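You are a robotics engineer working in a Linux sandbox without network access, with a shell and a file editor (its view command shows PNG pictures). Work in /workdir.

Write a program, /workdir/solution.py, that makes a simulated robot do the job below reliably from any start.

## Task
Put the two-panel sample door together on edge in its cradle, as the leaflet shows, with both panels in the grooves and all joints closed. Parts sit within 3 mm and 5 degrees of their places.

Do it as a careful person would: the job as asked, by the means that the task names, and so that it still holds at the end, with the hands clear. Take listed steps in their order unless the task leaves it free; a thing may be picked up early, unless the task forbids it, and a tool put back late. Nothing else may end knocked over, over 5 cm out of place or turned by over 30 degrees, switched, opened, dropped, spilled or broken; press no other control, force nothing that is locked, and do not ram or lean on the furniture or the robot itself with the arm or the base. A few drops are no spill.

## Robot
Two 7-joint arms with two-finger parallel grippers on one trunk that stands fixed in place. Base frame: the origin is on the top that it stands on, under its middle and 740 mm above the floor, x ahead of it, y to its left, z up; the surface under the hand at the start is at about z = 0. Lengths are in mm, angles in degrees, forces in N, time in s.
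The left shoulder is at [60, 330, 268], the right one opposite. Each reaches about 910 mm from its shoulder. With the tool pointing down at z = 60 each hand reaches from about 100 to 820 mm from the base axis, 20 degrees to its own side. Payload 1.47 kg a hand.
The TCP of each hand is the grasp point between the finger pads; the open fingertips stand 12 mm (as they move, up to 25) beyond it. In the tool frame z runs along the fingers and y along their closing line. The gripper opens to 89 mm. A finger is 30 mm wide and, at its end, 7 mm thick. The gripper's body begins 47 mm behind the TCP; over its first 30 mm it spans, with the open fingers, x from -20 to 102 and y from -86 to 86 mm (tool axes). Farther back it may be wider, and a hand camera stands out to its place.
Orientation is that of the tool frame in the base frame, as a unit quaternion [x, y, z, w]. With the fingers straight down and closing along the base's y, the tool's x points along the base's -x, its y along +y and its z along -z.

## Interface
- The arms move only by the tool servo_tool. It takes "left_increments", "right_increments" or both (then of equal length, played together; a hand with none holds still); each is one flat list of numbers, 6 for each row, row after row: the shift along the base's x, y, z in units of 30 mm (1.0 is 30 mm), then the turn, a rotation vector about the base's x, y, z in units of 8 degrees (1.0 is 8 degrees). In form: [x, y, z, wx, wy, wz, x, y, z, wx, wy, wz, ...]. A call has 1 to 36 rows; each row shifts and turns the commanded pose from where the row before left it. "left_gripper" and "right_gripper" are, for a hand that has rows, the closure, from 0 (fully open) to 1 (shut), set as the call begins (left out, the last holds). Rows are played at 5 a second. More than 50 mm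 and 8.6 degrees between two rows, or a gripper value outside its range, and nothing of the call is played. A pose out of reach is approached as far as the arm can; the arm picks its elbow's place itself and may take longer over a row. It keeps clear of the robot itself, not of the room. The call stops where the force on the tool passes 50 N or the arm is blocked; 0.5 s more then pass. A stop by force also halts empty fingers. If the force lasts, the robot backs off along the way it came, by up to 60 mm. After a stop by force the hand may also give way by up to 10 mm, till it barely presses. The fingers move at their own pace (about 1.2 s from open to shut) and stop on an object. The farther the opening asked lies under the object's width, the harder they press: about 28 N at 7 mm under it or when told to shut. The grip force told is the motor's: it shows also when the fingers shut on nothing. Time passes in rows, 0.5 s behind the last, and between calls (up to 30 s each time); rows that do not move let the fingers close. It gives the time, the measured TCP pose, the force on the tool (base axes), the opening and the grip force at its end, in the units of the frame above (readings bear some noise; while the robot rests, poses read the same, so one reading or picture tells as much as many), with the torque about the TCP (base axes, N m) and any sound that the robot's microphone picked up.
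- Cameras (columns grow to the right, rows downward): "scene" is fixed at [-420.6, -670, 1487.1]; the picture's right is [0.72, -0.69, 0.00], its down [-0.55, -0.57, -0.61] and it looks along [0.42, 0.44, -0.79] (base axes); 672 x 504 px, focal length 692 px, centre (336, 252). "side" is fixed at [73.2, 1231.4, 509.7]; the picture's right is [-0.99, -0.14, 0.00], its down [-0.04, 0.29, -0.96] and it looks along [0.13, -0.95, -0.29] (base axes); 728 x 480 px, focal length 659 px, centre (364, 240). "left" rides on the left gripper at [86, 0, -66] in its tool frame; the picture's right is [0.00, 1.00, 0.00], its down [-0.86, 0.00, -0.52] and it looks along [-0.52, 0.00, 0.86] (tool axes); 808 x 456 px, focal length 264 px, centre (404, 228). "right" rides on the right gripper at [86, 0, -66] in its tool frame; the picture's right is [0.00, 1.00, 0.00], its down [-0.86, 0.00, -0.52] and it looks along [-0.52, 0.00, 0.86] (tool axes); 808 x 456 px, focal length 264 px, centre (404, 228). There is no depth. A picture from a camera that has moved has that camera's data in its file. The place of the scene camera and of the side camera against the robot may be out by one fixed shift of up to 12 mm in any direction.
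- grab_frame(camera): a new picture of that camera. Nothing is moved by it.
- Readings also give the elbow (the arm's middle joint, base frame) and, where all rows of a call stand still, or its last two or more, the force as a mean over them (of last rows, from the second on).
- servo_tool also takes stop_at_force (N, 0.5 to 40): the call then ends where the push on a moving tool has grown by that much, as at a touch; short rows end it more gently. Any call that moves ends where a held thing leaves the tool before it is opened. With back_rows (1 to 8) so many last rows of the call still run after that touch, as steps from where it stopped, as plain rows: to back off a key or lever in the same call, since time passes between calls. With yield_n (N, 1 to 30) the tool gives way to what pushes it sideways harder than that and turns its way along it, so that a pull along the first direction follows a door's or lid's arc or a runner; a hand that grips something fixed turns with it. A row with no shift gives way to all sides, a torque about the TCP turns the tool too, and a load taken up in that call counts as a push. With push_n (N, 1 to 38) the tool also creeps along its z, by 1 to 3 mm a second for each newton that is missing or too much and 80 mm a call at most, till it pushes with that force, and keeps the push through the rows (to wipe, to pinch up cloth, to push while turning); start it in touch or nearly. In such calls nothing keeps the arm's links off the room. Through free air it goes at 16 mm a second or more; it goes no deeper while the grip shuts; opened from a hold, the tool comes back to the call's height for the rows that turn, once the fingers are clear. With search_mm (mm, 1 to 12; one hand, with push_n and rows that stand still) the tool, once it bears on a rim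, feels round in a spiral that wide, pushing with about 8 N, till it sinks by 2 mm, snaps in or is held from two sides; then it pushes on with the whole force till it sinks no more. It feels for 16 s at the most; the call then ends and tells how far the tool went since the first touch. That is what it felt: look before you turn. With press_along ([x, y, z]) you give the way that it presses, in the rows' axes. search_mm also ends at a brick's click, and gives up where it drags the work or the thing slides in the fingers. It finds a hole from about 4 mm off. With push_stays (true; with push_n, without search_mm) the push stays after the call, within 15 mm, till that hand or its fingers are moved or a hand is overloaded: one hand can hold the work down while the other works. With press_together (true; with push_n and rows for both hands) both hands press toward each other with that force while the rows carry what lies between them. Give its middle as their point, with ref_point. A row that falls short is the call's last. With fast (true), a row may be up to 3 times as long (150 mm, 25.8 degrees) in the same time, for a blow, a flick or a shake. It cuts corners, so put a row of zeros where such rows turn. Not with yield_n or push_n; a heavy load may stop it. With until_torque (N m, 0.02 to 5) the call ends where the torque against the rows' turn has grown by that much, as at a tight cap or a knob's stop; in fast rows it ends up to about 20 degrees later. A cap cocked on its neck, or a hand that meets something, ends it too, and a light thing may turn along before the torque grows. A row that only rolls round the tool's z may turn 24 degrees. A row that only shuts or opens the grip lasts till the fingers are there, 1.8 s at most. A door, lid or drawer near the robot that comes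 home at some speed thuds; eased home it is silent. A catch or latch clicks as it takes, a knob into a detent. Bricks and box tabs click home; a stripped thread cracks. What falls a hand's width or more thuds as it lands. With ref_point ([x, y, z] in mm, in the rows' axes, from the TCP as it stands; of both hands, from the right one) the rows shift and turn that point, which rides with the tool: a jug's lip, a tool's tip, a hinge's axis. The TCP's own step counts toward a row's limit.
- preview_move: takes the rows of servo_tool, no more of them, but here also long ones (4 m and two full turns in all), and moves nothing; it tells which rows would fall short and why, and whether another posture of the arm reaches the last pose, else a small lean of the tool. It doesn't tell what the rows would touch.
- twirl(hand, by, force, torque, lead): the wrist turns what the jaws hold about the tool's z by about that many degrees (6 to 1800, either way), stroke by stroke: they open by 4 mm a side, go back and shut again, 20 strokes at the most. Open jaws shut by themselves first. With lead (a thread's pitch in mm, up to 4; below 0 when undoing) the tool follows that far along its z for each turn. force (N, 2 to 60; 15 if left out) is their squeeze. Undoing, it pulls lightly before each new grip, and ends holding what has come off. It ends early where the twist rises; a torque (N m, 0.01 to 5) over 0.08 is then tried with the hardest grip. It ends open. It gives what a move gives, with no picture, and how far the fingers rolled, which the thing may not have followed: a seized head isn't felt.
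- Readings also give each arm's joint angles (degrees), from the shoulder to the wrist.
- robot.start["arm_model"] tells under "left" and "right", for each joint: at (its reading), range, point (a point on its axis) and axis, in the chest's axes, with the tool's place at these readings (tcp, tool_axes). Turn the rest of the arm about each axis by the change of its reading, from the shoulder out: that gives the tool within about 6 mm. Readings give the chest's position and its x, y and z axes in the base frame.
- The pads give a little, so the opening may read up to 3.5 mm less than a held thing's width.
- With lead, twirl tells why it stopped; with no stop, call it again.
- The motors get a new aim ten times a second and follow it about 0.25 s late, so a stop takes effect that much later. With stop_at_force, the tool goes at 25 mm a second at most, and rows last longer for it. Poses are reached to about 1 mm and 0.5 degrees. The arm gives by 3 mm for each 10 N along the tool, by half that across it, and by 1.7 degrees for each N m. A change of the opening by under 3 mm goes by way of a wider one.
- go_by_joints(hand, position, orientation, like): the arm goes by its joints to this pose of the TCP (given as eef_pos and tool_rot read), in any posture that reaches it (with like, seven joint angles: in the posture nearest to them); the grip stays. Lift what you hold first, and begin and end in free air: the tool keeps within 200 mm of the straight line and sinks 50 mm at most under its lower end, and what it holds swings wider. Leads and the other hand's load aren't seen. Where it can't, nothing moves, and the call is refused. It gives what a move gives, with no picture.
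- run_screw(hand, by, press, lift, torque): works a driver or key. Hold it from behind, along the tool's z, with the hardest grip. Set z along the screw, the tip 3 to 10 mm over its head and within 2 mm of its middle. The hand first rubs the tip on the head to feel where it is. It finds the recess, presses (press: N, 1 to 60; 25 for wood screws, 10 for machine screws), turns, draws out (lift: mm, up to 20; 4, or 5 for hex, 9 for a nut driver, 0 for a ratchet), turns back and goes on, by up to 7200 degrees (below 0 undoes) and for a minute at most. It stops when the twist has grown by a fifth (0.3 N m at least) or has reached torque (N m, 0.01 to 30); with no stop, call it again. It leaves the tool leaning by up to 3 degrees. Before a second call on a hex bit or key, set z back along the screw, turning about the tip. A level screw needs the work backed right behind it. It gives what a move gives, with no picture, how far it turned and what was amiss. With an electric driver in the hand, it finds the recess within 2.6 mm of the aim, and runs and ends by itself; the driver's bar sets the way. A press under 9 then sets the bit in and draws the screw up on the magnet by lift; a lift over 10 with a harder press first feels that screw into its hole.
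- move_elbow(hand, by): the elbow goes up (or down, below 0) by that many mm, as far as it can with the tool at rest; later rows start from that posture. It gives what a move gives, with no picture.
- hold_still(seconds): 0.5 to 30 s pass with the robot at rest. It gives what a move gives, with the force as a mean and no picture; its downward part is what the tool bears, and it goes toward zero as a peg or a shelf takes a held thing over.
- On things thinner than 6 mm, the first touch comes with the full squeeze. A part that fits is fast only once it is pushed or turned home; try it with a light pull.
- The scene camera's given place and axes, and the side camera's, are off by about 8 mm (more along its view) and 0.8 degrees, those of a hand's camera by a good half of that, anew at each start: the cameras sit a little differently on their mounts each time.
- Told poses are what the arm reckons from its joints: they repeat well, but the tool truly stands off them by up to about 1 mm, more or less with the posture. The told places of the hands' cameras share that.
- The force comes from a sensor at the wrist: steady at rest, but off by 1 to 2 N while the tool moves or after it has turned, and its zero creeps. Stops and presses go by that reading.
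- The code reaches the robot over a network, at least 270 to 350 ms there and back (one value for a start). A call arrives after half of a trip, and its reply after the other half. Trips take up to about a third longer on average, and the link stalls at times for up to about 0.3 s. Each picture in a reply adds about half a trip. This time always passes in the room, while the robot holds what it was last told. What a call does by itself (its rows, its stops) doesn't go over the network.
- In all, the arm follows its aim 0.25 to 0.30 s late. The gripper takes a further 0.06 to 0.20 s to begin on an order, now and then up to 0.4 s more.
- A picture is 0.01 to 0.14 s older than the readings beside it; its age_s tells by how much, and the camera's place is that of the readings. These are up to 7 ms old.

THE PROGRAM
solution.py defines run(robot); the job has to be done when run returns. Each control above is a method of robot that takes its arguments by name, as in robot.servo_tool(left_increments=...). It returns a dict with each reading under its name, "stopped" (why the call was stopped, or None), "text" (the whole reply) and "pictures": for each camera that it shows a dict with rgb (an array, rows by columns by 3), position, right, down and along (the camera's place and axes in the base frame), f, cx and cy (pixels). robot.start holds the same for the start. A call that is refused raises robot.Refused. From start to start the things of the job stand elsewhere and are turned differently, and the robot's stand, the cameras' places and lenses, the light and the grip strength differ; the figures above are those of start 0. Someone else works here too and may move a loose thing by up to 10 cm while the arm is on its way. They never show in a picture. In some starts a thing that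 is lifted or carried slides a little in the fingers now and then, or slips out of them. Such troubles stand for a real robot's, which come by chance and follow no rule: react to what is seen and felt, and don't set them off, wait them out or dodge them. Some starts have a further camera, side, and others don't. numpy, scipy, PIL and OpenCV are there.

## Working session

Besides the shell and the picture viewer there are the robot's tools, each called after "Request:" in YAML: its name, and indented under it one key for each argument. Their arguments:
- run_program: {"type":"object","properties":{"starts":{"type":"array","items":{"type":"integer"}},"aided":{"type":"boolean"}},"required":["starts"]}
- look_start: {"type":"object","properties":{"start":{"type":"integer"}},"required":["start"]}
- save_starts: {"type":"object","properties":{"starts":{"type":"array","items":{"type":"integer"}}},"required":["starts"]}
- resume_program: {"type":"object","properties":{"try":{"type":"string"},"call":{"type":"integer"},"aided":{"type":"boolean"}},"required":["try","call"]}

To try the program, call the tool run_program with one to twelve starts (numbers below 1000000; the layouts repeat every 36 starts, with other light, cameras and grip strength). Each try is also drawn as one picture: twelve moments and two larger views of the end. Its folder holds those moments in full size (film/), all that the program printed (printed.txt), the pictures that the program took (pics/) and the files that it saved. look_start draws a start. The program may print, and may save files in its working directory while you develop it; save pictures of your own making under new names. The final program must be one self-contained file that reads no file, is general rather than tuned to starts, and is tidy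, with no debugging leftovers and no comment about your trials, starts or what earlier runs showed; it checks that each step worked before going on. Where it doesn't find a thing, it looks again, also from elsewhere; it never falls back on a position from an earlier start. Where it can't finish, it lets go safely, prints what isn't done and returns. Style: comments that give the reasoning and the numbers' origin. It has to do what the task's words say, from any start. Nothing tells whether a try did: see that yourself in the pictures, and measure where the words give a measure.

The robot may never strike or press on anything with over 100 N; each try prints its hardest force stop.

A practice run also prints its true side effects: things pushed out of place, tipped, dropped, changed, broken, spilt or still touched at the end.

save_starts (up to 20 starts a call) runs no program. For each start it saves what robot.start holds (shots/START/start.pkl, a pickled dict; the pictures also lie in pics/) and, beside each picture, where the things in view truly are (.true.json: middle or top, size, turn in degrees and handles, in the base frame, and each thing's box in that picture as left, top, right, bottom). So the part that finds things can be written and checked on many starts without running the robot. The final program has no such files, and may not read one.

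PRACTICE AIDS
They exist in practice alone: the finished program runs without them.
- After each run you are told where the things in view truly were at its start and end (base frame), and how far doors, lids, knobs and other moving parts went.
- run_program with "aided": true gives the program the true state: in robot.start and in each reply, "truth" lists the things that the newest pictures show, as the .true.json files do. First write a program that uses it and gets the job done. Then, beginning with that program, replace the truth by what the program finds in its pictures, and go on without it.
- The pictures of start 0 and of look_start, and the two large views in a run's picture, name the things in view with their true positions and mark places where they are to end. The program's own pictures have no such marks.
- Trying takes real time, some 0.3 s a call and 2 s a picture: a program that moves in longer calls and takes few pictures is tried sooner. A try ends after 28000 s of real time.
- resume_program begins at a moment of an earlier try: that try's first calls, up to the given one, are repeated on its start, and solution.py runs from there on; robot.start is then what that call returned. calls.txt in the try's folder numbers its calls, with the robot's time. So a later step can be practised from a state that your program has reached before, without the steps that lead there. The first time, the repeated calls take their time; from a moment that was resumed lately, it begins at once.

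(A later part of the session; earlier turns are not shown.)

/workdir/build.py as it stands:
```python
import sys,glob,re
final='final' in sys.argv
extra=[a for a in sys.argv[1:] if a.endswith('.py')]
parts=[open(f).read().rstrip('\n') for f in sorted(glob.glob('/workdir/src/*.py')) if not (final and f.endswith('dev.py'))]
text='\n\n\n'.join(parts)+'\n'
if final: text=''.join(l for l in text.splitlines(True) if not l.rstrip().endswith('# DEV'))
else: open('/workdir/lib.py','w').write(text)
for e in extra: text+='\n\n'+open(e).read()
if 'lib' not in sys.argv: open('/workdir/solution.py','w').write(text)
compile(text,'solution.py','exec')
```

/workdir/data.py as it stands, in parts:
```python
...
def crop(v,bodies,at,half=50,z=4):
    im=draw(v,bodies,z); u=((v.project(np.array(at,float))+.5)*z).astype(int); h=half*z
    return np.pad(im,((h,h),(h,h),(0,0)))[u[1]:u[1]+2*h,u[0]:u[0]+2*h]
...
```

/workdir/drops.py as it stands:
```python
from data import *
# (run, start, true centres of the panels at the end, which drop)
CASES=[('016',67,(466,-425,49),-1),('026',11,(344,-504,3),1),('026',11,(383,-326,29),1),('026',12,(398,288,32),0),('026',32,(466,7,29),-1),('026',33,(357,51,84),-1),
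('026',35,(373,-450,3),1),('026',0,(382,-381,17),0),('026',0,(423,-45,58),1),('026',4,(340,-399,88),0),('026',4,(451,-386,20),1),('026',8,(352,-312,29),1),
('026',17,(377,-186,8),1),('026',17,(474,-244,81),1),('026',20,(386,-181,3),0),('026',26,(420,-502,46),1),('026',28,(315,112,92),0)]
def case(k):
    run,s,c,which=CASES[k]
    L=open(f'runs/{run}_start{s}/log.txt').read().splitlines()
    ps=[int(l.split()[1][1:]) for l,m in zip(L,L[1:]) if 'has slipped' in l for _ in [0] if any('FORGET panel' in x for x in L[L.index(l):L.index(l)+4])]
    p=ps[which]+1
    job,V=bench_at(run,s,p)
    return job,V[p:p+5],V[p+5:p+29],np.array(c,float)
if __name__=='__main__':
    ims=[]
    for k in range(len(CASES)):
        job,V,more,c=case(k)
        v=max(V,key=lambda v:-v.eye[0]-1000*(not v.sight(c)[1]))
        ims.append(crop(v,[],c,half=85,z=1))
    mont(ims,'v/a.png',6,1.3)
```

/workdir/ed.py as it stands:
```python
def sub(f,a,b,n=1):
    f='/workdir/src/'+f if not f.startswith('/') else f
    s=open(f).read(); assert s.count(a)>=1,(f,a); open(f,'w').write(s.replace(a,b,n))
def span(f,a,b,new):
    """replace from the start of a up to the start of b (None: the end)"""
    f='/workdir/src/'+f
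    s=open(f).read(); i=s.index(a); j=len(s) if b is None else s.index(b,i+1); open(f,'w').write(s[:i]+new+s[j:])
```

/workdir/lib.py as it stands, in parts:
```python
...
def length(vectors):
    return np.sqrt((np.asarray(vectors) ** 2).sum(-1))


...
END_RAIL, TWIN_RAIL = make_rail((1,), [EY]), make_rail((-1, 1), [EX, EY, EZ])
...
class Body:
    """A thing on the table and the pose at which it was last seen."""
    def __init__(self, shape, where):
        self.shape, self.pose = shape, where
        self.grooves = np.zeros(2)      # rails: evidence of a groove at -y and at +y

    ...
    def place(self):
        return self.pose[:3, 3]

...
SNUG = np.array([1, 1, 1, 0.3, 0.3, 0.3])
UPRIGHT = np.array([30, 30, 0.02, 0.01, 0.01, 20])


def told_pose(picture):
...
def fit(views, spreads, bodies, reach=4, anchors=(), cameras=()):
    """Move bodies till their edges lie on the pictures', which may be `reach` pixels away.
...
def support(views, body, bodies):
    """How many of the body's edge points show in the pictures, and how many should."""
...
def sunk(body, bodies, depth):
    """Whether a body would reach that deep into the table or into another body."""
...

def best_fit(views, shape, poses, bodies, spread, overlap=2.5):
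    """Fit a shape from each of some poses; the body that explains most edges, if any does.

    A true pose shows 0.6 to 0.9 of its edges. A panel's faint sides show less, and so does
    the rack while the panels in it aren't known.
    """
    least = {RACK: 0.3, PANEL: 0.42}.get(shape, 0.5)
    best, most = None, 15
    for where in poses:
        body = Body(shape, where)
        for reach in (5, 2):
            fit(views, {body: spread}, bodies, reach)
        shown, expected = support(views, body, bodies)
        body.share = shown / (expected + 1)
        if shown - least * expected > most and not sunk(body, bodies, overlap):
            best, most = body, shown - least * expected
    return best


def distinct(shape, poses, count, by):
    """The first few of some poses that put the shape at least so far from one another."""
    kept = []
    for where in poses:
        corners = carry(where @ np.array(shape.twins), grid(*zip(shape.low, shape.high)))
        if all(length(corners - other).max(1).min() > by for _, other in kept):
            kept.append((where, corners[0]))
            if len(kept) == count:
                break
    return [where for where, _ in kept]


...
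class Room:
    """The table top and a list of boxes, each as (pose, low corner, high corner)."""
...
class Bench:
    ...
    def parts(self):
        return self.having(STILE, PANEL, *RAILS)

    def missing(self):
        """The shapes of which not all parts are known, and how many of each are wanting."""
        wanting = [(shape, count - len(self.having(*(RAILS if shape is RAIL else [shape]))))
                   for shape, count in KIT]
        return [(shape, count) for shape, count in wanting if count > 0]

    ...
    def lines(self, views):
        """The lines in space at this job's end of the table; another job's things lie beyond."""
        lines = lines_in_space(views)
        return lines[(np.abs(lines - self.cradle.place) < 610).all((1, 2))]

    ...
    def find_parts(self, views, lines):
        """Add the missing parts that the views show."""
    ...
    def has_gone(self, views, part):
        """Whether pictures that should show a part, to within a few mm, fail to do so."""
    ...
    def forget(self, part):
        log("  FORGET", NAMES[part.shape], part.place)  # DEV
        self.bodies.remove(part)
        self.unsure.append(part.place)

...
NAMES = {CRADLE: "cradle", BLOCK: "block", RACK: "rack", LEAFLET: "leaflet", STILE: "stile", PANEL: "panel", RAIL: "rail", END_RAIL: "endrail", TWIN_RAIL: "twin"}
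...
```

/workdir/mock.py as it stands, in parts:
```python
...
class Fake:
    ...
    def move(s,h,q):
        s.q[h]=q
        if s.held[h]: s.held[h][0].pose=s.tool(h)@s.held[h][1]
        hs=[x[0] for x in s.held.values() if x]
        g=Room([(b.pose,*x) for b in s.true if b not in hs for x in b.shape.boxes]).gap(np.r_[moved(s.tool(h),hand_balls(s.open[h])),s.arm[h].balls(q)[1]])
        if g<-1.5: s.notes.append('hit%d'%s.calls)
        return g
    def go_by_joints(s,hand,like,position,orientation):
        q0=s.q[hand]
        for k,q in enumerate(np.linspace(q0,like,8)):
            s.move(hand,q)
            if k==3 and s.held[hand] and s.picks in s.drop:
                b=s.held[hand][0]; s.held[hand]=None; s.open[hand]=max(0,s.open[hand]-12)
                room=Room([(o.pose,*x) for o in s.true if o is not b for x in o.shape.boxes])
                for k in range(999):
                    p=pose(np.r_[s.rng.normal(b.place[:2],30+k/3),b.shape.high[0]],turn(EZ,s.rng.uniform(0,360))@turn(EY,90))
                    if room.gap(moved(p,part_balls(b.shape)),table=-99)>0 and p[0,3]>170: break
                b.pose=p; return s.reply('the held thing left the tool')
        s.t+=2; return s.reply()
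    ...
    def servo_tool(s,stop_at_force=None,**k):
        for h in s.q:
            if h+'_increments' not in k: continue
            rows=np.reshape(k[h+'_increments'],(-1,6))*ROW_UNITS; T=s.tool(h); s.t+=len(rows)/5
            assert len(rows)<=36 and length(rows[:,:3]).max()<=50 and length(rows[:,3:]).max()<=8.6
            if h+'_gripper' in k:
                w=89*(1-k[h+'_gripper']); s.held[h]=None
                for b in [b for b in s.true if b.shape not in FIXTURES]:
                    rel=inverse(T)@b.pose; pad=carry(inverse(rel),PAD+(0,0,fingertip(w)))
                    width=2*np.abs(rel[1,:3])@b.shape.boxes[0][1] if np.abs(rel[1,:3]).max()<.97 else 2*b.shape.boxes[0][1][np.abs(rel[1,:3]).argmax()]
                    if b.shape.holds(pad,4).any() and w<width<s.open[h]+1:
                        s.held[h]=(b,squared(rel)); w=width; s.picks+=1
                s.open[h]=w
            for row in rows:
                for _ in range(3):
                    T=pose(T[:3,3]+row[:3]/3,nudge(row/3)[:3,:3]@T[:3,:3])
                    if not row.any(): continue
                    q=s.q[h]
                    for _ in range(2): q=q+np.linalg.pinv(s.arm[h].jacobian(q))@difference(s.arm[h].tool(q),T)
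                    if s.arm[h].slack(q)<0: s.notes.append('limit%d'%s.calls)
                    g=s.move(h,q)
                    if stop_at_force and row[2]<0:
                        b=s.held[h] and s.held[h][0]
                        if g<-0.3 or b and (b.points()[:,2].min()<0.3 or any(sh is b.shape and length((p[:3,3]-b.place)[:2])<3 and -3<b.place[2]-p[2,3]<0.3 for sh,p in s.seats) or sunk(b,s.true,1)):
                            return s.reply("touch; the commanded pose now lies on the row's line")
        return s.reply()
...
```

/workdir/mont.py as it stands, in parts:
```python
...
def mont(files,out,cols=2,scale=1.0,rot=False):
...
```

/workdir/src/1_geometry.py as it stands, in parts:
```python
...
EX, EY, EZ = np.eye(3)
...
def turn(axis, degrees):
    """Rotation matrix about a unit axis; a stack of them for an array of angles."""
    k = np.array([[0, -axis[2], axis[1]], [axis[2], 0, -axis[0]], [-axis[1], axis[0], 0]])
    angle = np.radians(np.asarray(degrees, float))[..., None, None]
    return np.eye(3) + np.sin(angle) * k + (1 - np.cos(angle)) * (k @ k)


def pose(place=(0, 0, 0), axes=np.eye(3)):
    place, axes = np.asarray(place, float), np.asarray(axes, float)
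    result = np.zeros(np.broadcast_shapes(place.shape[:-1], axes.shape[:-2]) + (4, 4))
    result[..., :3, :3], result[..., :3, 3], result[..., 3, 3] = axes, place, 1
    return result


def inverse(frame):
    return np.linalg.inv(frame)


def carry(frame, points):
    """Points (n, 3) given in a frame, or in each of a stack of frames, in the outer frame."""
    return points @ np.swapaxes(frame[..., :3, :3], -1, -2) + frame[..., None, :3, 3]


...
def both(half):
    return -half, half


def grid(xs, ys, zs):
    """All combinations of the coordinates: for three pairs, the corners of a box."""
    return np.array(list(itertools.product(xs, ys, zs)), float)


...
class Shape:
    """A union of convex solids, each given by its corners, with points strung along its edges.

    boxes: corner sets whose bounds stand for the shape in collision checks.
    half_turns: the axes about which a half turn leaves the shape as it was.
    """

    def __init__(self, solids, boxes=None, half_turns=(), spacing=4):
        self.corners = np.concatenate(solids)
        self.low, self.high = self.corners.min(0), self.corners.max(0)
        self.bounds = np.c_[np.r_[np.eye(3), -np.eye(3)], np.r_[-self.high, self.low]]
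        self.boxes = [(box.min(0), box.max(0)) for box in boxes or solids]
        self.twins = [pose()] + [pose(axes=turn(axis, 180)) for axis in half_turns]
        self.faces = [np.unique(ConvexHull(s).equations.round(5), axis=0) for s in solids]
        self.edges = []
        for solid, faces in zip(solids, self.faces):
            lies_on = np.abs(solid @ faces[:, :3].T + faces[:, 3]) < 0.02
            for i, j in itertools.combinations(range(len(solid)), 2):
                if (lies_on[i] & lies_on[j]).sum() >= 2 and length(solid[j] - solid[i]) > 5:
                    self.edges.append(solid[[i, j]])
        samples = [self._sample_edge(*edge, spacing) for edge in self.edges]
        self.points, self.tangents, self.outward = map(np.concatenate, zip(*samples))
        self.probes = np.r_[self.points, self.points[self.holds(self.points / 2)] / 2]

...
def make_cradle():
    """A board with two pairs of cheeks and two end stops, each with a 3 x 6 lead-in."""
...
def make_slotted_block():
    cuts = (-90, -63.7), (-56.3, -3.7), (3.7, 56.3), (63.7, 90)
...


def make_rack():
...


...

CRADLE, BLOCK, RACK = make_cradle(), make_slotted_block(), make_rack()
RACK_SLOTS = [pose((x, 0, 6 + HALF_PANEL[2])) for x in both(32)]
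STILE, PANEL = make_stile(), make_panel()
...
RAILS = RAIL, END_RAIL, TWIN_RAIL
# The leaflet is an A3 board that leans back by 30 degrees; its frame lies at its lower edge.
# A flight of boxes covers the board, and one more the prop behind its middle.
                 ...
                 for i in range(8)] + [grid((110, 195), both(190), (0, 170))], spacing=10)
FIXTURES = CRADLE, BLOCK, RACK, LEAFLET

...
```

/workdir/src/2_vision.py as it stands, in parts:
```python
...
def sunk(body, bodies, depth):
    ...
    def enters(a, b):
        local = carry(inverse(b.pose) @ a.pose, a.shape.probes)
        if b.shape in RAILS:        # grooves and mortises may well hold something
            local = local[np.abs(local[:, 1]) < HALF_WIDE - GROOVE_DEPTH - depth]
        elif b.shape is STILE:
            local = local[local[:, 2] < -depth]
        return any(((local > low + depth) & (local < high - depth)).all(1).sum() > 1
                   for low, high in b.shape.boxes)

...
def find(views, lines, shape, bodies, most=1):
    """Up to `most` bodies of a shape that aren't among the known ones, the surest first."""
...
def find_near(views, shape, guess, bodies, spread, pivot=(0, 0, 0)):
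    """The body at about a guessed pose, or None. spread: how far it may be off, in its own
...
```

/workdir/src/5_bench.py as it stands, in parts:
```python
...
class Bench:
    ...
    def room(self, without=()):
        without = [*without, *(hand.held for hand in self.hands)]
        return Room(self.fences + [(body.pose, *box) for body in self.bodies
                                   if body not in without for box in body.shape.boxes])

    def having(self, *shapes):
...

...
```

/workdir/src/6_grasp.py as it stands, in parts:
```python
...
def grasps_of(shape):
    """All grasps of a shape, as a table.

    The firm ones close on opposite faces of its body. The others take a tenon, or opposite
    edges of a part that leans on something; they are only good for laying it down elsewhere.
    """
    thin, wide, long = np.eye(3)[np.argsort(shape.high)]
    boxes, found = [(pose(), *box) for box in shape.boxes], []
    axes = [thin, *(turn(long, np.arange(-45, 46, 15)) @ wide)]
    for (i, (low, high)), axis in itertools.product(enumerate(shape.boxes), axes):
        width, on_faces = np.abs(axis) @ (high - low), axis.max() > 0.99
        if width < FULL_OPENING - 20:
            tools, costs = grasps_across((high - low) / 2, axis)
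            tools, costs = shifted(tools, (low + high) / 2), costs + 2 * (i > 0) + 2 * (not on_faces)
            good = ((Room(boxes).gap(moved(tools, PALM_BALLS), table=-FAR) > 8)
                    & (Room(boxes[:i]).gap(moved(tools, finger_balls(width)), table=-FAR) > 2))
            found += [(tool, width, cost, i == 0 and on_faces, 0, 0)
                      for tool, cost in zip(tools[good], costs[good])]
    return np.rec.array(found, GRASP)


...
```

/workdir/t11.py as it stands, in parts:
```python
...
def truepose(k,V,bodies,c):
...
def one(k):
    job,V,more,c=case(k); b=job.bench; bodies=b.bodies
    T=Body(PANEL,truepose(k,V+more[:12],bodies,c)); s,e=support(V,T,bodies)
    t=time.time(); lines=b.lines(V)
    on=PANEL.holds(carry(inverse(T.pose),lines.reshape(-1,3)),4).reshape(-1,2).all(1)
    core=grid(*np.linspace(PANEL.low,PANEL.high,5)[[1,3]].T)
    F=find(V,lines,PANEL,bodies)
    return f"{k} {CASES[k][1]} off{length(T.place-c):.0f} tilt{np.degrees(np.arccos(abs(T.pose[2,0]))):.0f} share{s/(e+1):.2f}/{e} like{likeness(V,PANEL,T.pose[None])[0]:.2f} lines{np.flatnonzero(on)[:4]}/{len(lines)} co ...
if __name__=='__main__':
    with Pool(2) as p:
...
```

```bash
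cd /workdir && cp -r src keep/src_027
python3 - <<'E'
from ed import *
sub('1_geometry.py','self.boxes = [(box.min(0), box.max(0)) for box in boxes or solids]','self.boxes = [(pose(), box.min(0), box.max(0)) for box in boxes or solids]')
sub('1_geometry.py','''    boxes: corner sets whose bounds stand for the shape in collision checks.
''','''    boxes: corner sets whose bounds stand for the shape in collision checks. Each is kept as a
    frame, a low corner and a high one.
''')
span('1_geometry.py','# The leaflet is an A3 board','FIXTURES =','')
sub('1_geometry.py','''CRADLE, BLOCK, RACK = make_cradle(), make_slotted_block(), make_rack()
''','''def make_leaflet():
    """An A3 board that leans back by 30 degrees from the front edge of a thin plate, with a
    prop behind it."""
    leaning, board = pose(4 * EZ, turn(EY, 30)), grid((0, 0.5), both(210), (0, 300))
    plate, prop = grid((0, 195), both(212), (-6, 5)), grid((110, 195), both(190), (0, 170))
    leaflet = Shape([carry(leaning, board)], [plate, prop], spacing=10)
    leaflet.boxes.append((leaning, np.array([0, -212, 0]), np.array([20, 212, 303])))
    return leaflet


CRADLE, BLOCK, RACK, LEAFLET = make_cradle(), make_slotted_block(), make_rack(), make_leaflet()
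''')
sub('2_vision.py','''        return any(((local > low + depth) & (local < high - depth)).all(1).sum() > 1
                   for low, high in b.shape.boxes)''','''        boxes = [(carry(inverse(frame), local), low, high) for frame, low, high in b.shape.boxes]
        return any(((points > low + depth) & (points < high - depth)).all(1).sum() > 1
                   for points, low, high in boxes)''')
sub('5_bench.py','''        return Room(self.fences + [(body.pose, *box) for body in self.bodies
                                   if body not in without for box in body.shape.boxes])''','''        return Room(self.fences + [(body.pose @ frame, low, high)
                                   for body in self.bodies if body not in without
                                   for frame, low, high in body.shape.boxes])''')
sub('6_grasp.py','boxes, found = [(pose(), *box) for box in shape.boxes], []','boxes, found = shape.boxes, []')
sub('6_grasp.py','for (i, (low, high)), axis in itertools.product(enumerate(shape.boxes), axes):','for (i, (_, low, high)), axis in itertools.product(enumerate(boxes), axes):')
s=open('mock.py').read()
s=s.replace('(b.pose,*x) for b','(b.pose@x[0],*x[1:]) for b').replace('(o.pose,*x) for o','(o.pose@x[0],*x[1:]) for o').replace('boxes[0][1]','boxes[0][2]')
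open('mock.py','w').write(s)
s=open('t11.py').read()
s=s.replace("    F=find(V,lines,PANEL,bodies)\n","""    F=find(V,lines,PANEL,bodies)
    F+=[x for x in [find_near(V,PANEL,b.having(RACK)[0].pose@slot,bodies,(1.5, 6, 0.1, 0.05, 3, 0.5), pivot=(0, 0, -62)) for slot in RACK_SLOTS] if x]
""")
open('t11.py','w').write(s)
E
python3 build.py lib; rm -f meas/drop1.pkl meas/drop3.pkl; python3 t11.py
```

```text
0 67 off1 tilt55 share0.89/1058 like0.72 lines[11 15 43 55]/247 col1.00 sunk[] afl0 found[(0, 0.88)] 5s
1 11 off2 tilt0 share0.85/1033 like0.77 lines[ 1 11 32 37]/208 col1.00 sunk[] afl0 found[(183, 0.84)] 5s
2 11 off2 tilt0 share0.84/1248 like0.79 lines[ 2  3  5 18]/208 col1.00 sunk[] afl0 found[(1, 0.84)] 5s
3 12 off10 tilt42 share0.41/809 like0.47 lines[8]/274 col1.00 sunk['cradle', 'leaflet', 'block', 'rack', 'panel', 'stile', 'stile', 'twin', 'endrail', 'endrail'] afl0 found[] 5s
4 32 off1 tilt29 share0.80/1031 like0.66 lines[17 20 31 35]/269 col1.00 sunk[] afl0 found[(1, 0.83)] 6s
5 33 off2 tilt60 share0.82/954 like0.71 lines[ 9 10 14 18]/228 col1.00 sunk[] afl0 found[(3, 0.85)] 5s
6 35 off2 tilt1 share0.88/883 like0.72 lines[  5   6  20 143]/228 col1.00 sunk[] afl0 found[(1, 0.88)] 6s
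7 0 off1 tilt13 share0.79/1085 like0.68 lines[ 6  7 26 28]/154 col1.00 sunk[] afl0 found[(1, 0.82)] 5s
8 0 off1 tilt90 share0.91/1083 like0.59 lines[28 31 73 91]/224 col1.00 sunk[] afl0 found[(1, 0.9)] 5s
9 4 off1 tilt76 share0.80/980 like0.69 lines[ 8 10 19 33]/228 col1.00 sunk[] afl0 found[(1, 0.85)] 5s
10 4 off2 tilt14 share0.87/1055 like0.73 lines[ 1  2  9 29]/234 col1.00 sunk[] afl0 found[(1, 0.89)] 5s
11 8 off0 tilt0 share0.86/959 like0.72 lines[  2  18  34 121]/296 col1.00 sunk[] afl0 found[(0, 0.87)] 6s
12 17 off0 tilt3 share0.81/1089 like0.77 lines[ 7 14 17 40]/238 col1.00 sunk[] afl0 found[(0, 0.82)] 7s
13 17 off1 tilt60 share0.70/689 like0.63 lines[ 21  60  77 157]/238 col1.00 sunk['leaflet'] afl0 found[(134, 0.82)] 8s
14 20 off2 tilt1 share0.86/914 like0.69 lines[ 5 15 38 79]/183 col1.00 sunk[] afl0 found[(1, 0.86)] 6s
15 26 off2 tilt51 share0.78/817 like0.71 lines[22 26 38 54]/212 col1.00 sunk[] afl0 found[(2, 0.77)] 7s
16 28 off1 tilt65 share0.80/1107 like0.66 lines[22 30 89 91]/198 col1.00 sunk['panel'] afl0 found[] 6s
```

```bash
cd /workdir && cat > t12.py <<'E'
from t11 import *
ims=[]
for k in (3,13,16):
    job,V,more,c=case(k); b=job.bench
    T=Body(PANEL,truepose(k,V,b.bodies,c))
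    print(k,[(NAMES[x.shape],x.place.round(1)) for x in b.bodies if x.shape in (PANEL,RACK,END_RAIL,LEAFLET)],T.pose.round(2))
    L=b.having(LEAFLET)[0]
    if k==13:
        print(carry(inverse(L.pose@L.shape.boxes[2][0])@T.pose,grid([0],both(58),both(72))).round(1))
    vs=sorted(V,key=lambda v:length(v.eye-c))[:4]
    ims+=[crop(v,b.bodies+[T],c,half=80,z=2) for v in vs]
mont(ims,'v/a.png',4,1)
E
python3 t12.py
```

```text
3 [('leaflet', array([429. , 338.4,   0. ])), ('rack', array([355.6, 150.6,  -0. ])), ('panel', array([321.1, 150.1,  78.9])), ('endrail', array([324.5, 322.8, 121.6])), ('endrail', array([324.9, 617.3, 121.8]))] [[ -0.67   0.09   0.74 391.36]
 [  0.06   1.    -0.07 286.21]
 [ -0.74  -0.    -0.67  39.72]
 [  0.     0.     0.     1.  ]]
13 [('leaflet', array([ 408.8, -333.4,    0. ])), ('rack', array([ 305.2, -349.9,   -0. ])), ('endrail', array([ 275.4, -177.8,  121.9])), ('endrail', array([275.7, 116.8, 121.7]))] [[  -0.84    0.16    0.51  473.89]
 [   0.19   -0.81    0.56 -244.85]
 [   0.5     0.56    0.66   81.34]
 [   0.      0.      0.      1.  ]]
[[  0.5  97.4  -2.7]
 [  1.5 190.9 106.8]
 [  0.    9.2  72.6]
 [  1.  102.7 182.2]]
16 [('leaflet', array([433.8, 217.8,   0. ])), ('rack', array([304.6, 100.3,  -0. ])), ('panel', array([339.3, 100.3,  79.1])), ('endrail', array([275.1, 273.8, 121.8])), ('endrail', array([274.4, 567.5, 122. ]))] [[  0.91  -0.     0.43 314.81]
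 [  0.     1.    -0.   112.36]
 [ -0.43   0.     0.91  93.1 ]
 [  0.     0.     0.     1.  ]]
```

View /workdir/v/a.png

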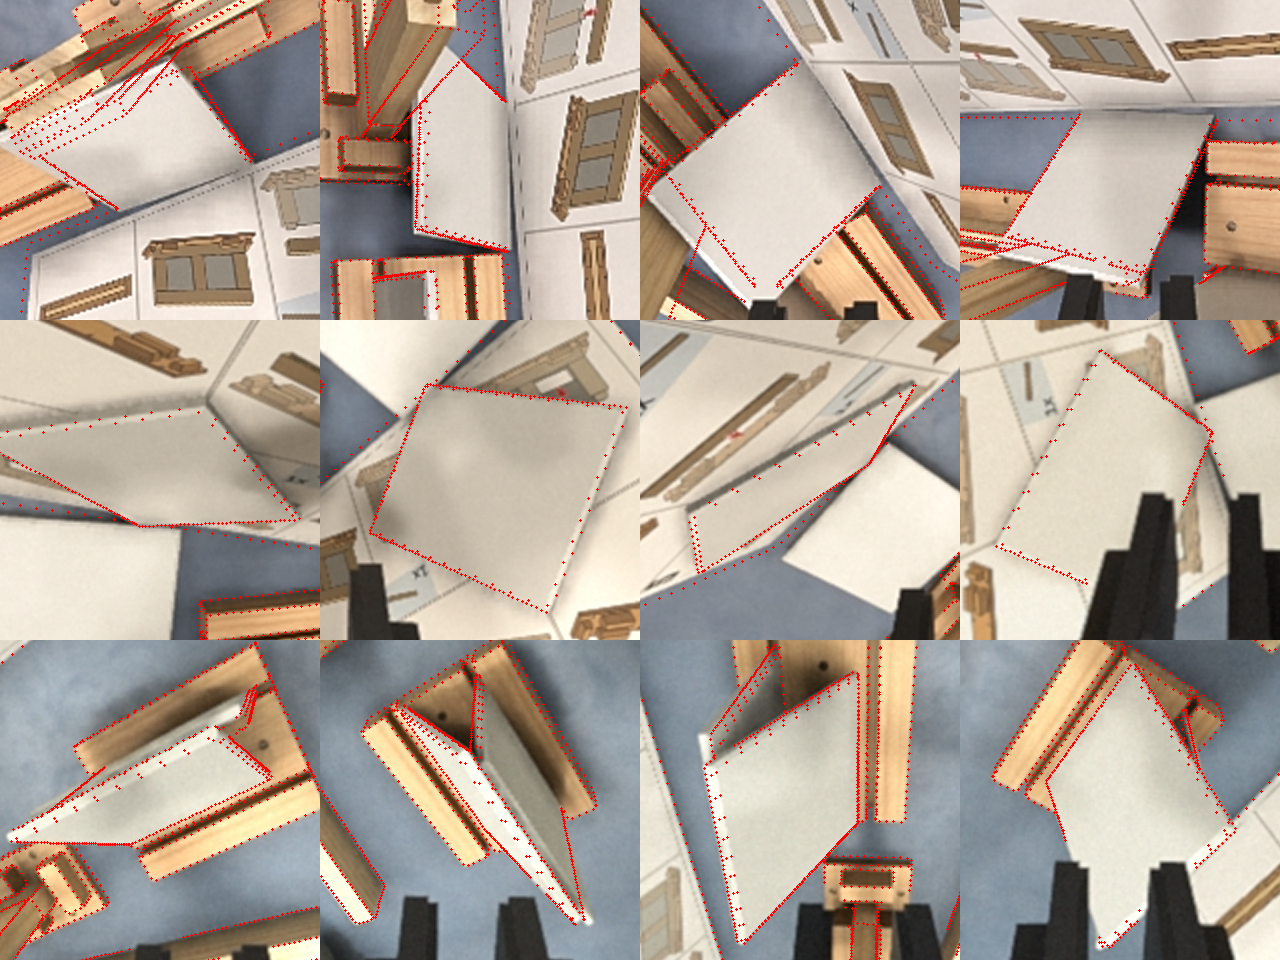

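```bash
cd /workdir && python3 - <<'E'
from ed import *
span('2_vision.py','def best_fit','def distinct','''def best_fit(views, shape, poses, bodies, spread, overlap=2.5):
    """Fit a shape from each of some poses; the body that explains most edges, if any does.

    A true pose shows 0.6 to 0.9 of its edges. A panel's faint sides show less, and so does
    the rack while the panels in it aren't known. A very good fit may overlap other bodies by
    more, since what falls against a thing also shifts it.
    """
    least = {RACK: 0.3, PANEL: 0.42}.get(shape, 0.5)
    best, most = None, 15
    for where in poses:
        body = Body(shape, where)
        for reach in (5, 2):
            fit(views, {body: spread}, bodies, reach)
        shown, expected = support(views, body, bodies)
        body.share = shown / (expected + 1)
        if shown - least * expected > most and not sunk(
                body, bodies, 7 if body.share > CLEAR_SHARE else overlap):
            best, most = body, shown - least * expected
    return best


''')
sub('2_vision.py','''UPRIGHT = np.array([30, 30, 0.02, 0.01, 0.01, 20])
''','''UPRIGHT = np.array([30, 30, 0.02, 0.01, 0.01, 20])
CLEAR_SHARE = 0.66      # of a shape's edges; a false pose doesn't show as many
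''')
sub('1_geometry.py','''        self.grooves = np.zeros(2)      # rails''','''        self.share = 0                  # of its edges, that showed when it was found
        self.grooves = np.zeros(2)      # rails''')
E
cat > t12.py <<'E'
from t11 import *
import lib
def one(k):
    lib.log=lambda *a:None
    job,V,more,c=case(k); b=job.bench; o=f'{k} '
    for p in b.parts():
        if b.has_gone(V,p): b.forget(p); o+='-'+NAMES[p.shape]
    n=len(b.bodies); t=time.time()
    b.find_parts(V,b.lines(V))
    return o+str([(NAMES[x.shape],int(length(x.place-c)),round(float(x.share),2)) for x in b.bodies[n:]])+f' missing{[NAMES[s] for s,_ in b.missing()]} {time.time()-t:.0f}s'
if __name__=='__main__':
    with Pool(2) as p:
        for r in p.imap(one,[int(a) for a in sys.argv[1:]] or range(len(CASES))): print(r,flush=True)
E
python3 build.py lib; python3 t12.py; grep -h "searched" runs/026_start*/log.txt | sed 's/array//g' | grep -o "('panel', ([^)]*)" | awk '{print}' | sort | uniq -c | sort -rn | head -40 | tr -d '\n' | cut -c1-1800
```

```text
0 [('panel', 0, 0.88)] missing[] 5s
1 [('panel', 183, 0.84), ('panel', 2, 0.86)] missing[] 6s
2 [('panel', 1, 0.84), ('panel', 183, 0.86)] missing[] 6s
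3 -endrail[('panel', 26, 0.79), ('rail', 125, 0.89)] missing[] 7s
4 [('panel', 1, 0.83)] missing[] 6s
5 [('panel', 3, 0.85)] missing[] 6s
6 [('panel', 1, 0.88)] missing[] 6s
7 [('panel', 1, 0.82)] missing[] 5s
8 [('panel', 1, 0.9), ('panel', 341, 0.8)] missing[] 6s
9 [('panel', 1, 0.85)] missing[] 5s
10 [('panel', 1, 0.89)] missing[] 5s
11 [('panel', 0, 0.87)] missing[] 6s
12 [('panel', 0, 0.82)] missing['panel'] 7s
13 [('panel', 134, 0.82)] missing['panel'] 8s
14 -panel[('panel', 152, 0.8), ('panel', 1, 0.87)] missing[] 7s
15 [('panel', 2, 0.77)] missing[] 7s
16 [('panel', 1, 0.79)] missing[] 5s
     21 ('panel', ([321.1, 150.1, 78.9])      6 ('panel', ([389.2, 50.7, 79.1])      6 ('panel', ([389.2, 50.1, 79. ])      6 ('panel', ([328.2, 46.7, 78.5])      5 ('panel', ([319.9, 50.7, 79.5])      5 ('panel', ([ 389.6, -250.4, 78.8])      4 ('panel', ([ 343. , -503.3, 4.6])      4 ('panel', ([ 339. , -397.5, 88.7])      4 ('panel', ([ 270.9, -349.6, 78.4])      4 ('panel', ([ 269.8, -389.4, 78.6])      4 ('panel', ([ 268.7, -295.8, 78.2])      3 ('panel', ([320.2, 49.9, 79. ])      3 ('panel', ([ 388.7, -399.1, 78.6])      3 ('panel', ([ 340.1, -299.7, 78.7])      3 ('panel', ([ 319.3, -349.9, 78.4])      2 ('panel', ([495. , 190. , 64.2])      2 ('panel', ([ 381.6, -305.4, 78.1])      2 ('panel', ([ 339.1, -399.1, 78.8])      2 ('panel', ([ 320.7, -250.3, 78.8])      2 ('panel', ([ 319.6, -399.3, 78.9])      2 ('panel', ([ 271.1, -300. , 78.6])      1 ('panel', ([423.5, -45.7, 58.8])      1 ('panel', ([397.9, -43.7, 64.8])      1 ('panel', ([391.6, -47.8, 77.7])      1 ('panel', ([390.1, 150.6, 78.8])      1 ('panel', ([357.6, 51.2, 86.7])      1 ('panel', ([346.1, 506.1, 189.5])      1 ('panel', ([341.2, 100.8, 79.3])      1 ('panel', ([339.3, 100.3, 79.1])      1 ('panel',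 ([314.8, 112.2, 92.6])      1 ('panel', ([ 385.6, -179.1, 3.4])      1 ('panel', ([ 371.8, -449. , 4.1])      1 ('panel', ([ 319.6, -299.1, 78.5])      1 ('panel', ([ 269.9, -399.2, 78.6])
```

```bash
cd /workdir && grep -h "recheck panel" runs/01[5-7]_start*/log.txt runs/026*/log.txt | grep -o "float64(0.[0-9]*" | cut -c9- | sort | uniq -c | tr -s ' \n' ' '; echo; time python3 t2.py | cut -c1-150
```

```text
 2 0.67 1 0.71 1 0.73 3 0.74 2 0.75 2 0.76 2 0.77 2 0.78 3 0.79 2 0.8 2 0.81 6 0.82 7 0.83 3 0.84 7 0.85 9 0.86 9 0.87 6 0.88 4 0.89 3 0.9 5 0.91 2 0.92 2 0.94 2 0.95 1 0.96 
Still running in the background as job /tmp/bash_jobs.1000/9a64e90186c8 (pid 8464).
```

```bash
sleep 240; cat /tmp/bash_jobs.1000/9a64e90186c8/stdout | tail -36 | awk -F'|' '{printf "%s|%s|%s; ", substr($1,1,2),$2,$6; if ($0~/MISSING/) print}'; cat /tmp/bash_jobs.1000/9a64e90186c8/rc
```

```text
 0|1(8)|1(8) 0(8);  1|0(7)|1(8) 1(8);  2|0(8)|1(8) 1(8);  3|1(8)|0(8) 0(8);  4|0(9)|1(8) 1(8);  5|1(7)|1(7) 1(7);  6|1(8)|2(7) 2(7);  7|0(7)|0(8) 1(8);  8|0(7)|0(8) 1(8);  9|0(7)|1(7) 1(7); 10|0(7)|1(8) 1(8); 11|1(8)|1(8) 1(8); 12|0(7)|1(8) 1(8); 13|0(8)|0(7) 1(8); 14|0(7)|1(8) 1(8); 15|0(7)|1(7) 1(7); 16|0(8)|0(9) 0(9); 17|0(7)|0(8) 0(7); 18|0(8)|0(8) 1(8); 19|0(8)|1(8) 1(8); 20|0(8)|1(8) 1(8); 21|0(6)|1(7) 1(7); 22|0(7)|0(7) 0(6); 23|1(8)|2(8) 2(7); 24|0(8)|1(8) 1(7); 25|0(7)|1(8) 1(8); 26|0(7)|1(7) 1(7); 27|1(8)|0(7) 0(7); 28|1(8)|1(7) 1(7); 29|1(7)|1(8) 1(8); 30|0(7)|1(7) 1(7); 31|0(8)|1(9) 0(9); 32|0(7)|1(8) 1(8); 33|0(7)|1(8) 1(7); 34|0(8)|1(8) 0(8); 35|0(7)|1(8) 1(8); 0
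```

```bash
cd /workdir && grep -h "] held" runs/01[5-7]_start*/log.txt runs/026*/log.txt | grep -o "share 0.[0-9]*" | cut -c7- | sort | uniq -c | tr -s ' \n' ' '; grep -h "pick " runs/017_start*/log.txt | grep "width 6" | cut -d' ' -f5-18 | head -8
```

```text
 1 0.62 2 0.63 2 0.64 4 0.65 2 0.66 4 0.68 2 0.69 8 0.70 4 0.71 8 0.72 9 0.73 12 0.74 10 0.75 18 0.76 13 0.77 16 0.78 20 0.79 17 0.80 26 0.81 36 0.82 31 0.83 43 0.84 30 0.85 37 0.86 26 0.87 24 0.88 35 0.89 29 0.90 30 0.91 32 0.92 23 0.93 12 0.94 5 0.95 3 0.96 8 0.97 3 0.98 pick right cost 1.18 tcp [ 0. 9.86 36.85] z [ 0. -0. -1.]
pick left cost 1.23 tcp [ 0. -6.37 48.26] z [ 0. 0.26 -0.97]
pick right cost 1.01 tcp [ 0. -9.86 36.85] z [ 0. -0. -1.]
pick left cost 2.28 tcp [ 0. -2.45 58.04] z [ 0. 0.5 -0.87]
pick right cost 1.09 tcp [ 0. -9.86 36.85] z [ 0. -0. -1.]
pick left cost 1.23 tcp [ 0. -6.37 48.26] z [ 0. 0.26 -0.97]
pick left cost 1.38 tcp [ 0. 9.86 36.85] z [ 0. -0. -1.]
pick left cost 1.58 tcp [ 0. -9.86 36.85] z [ 0. -0. -1.]
```

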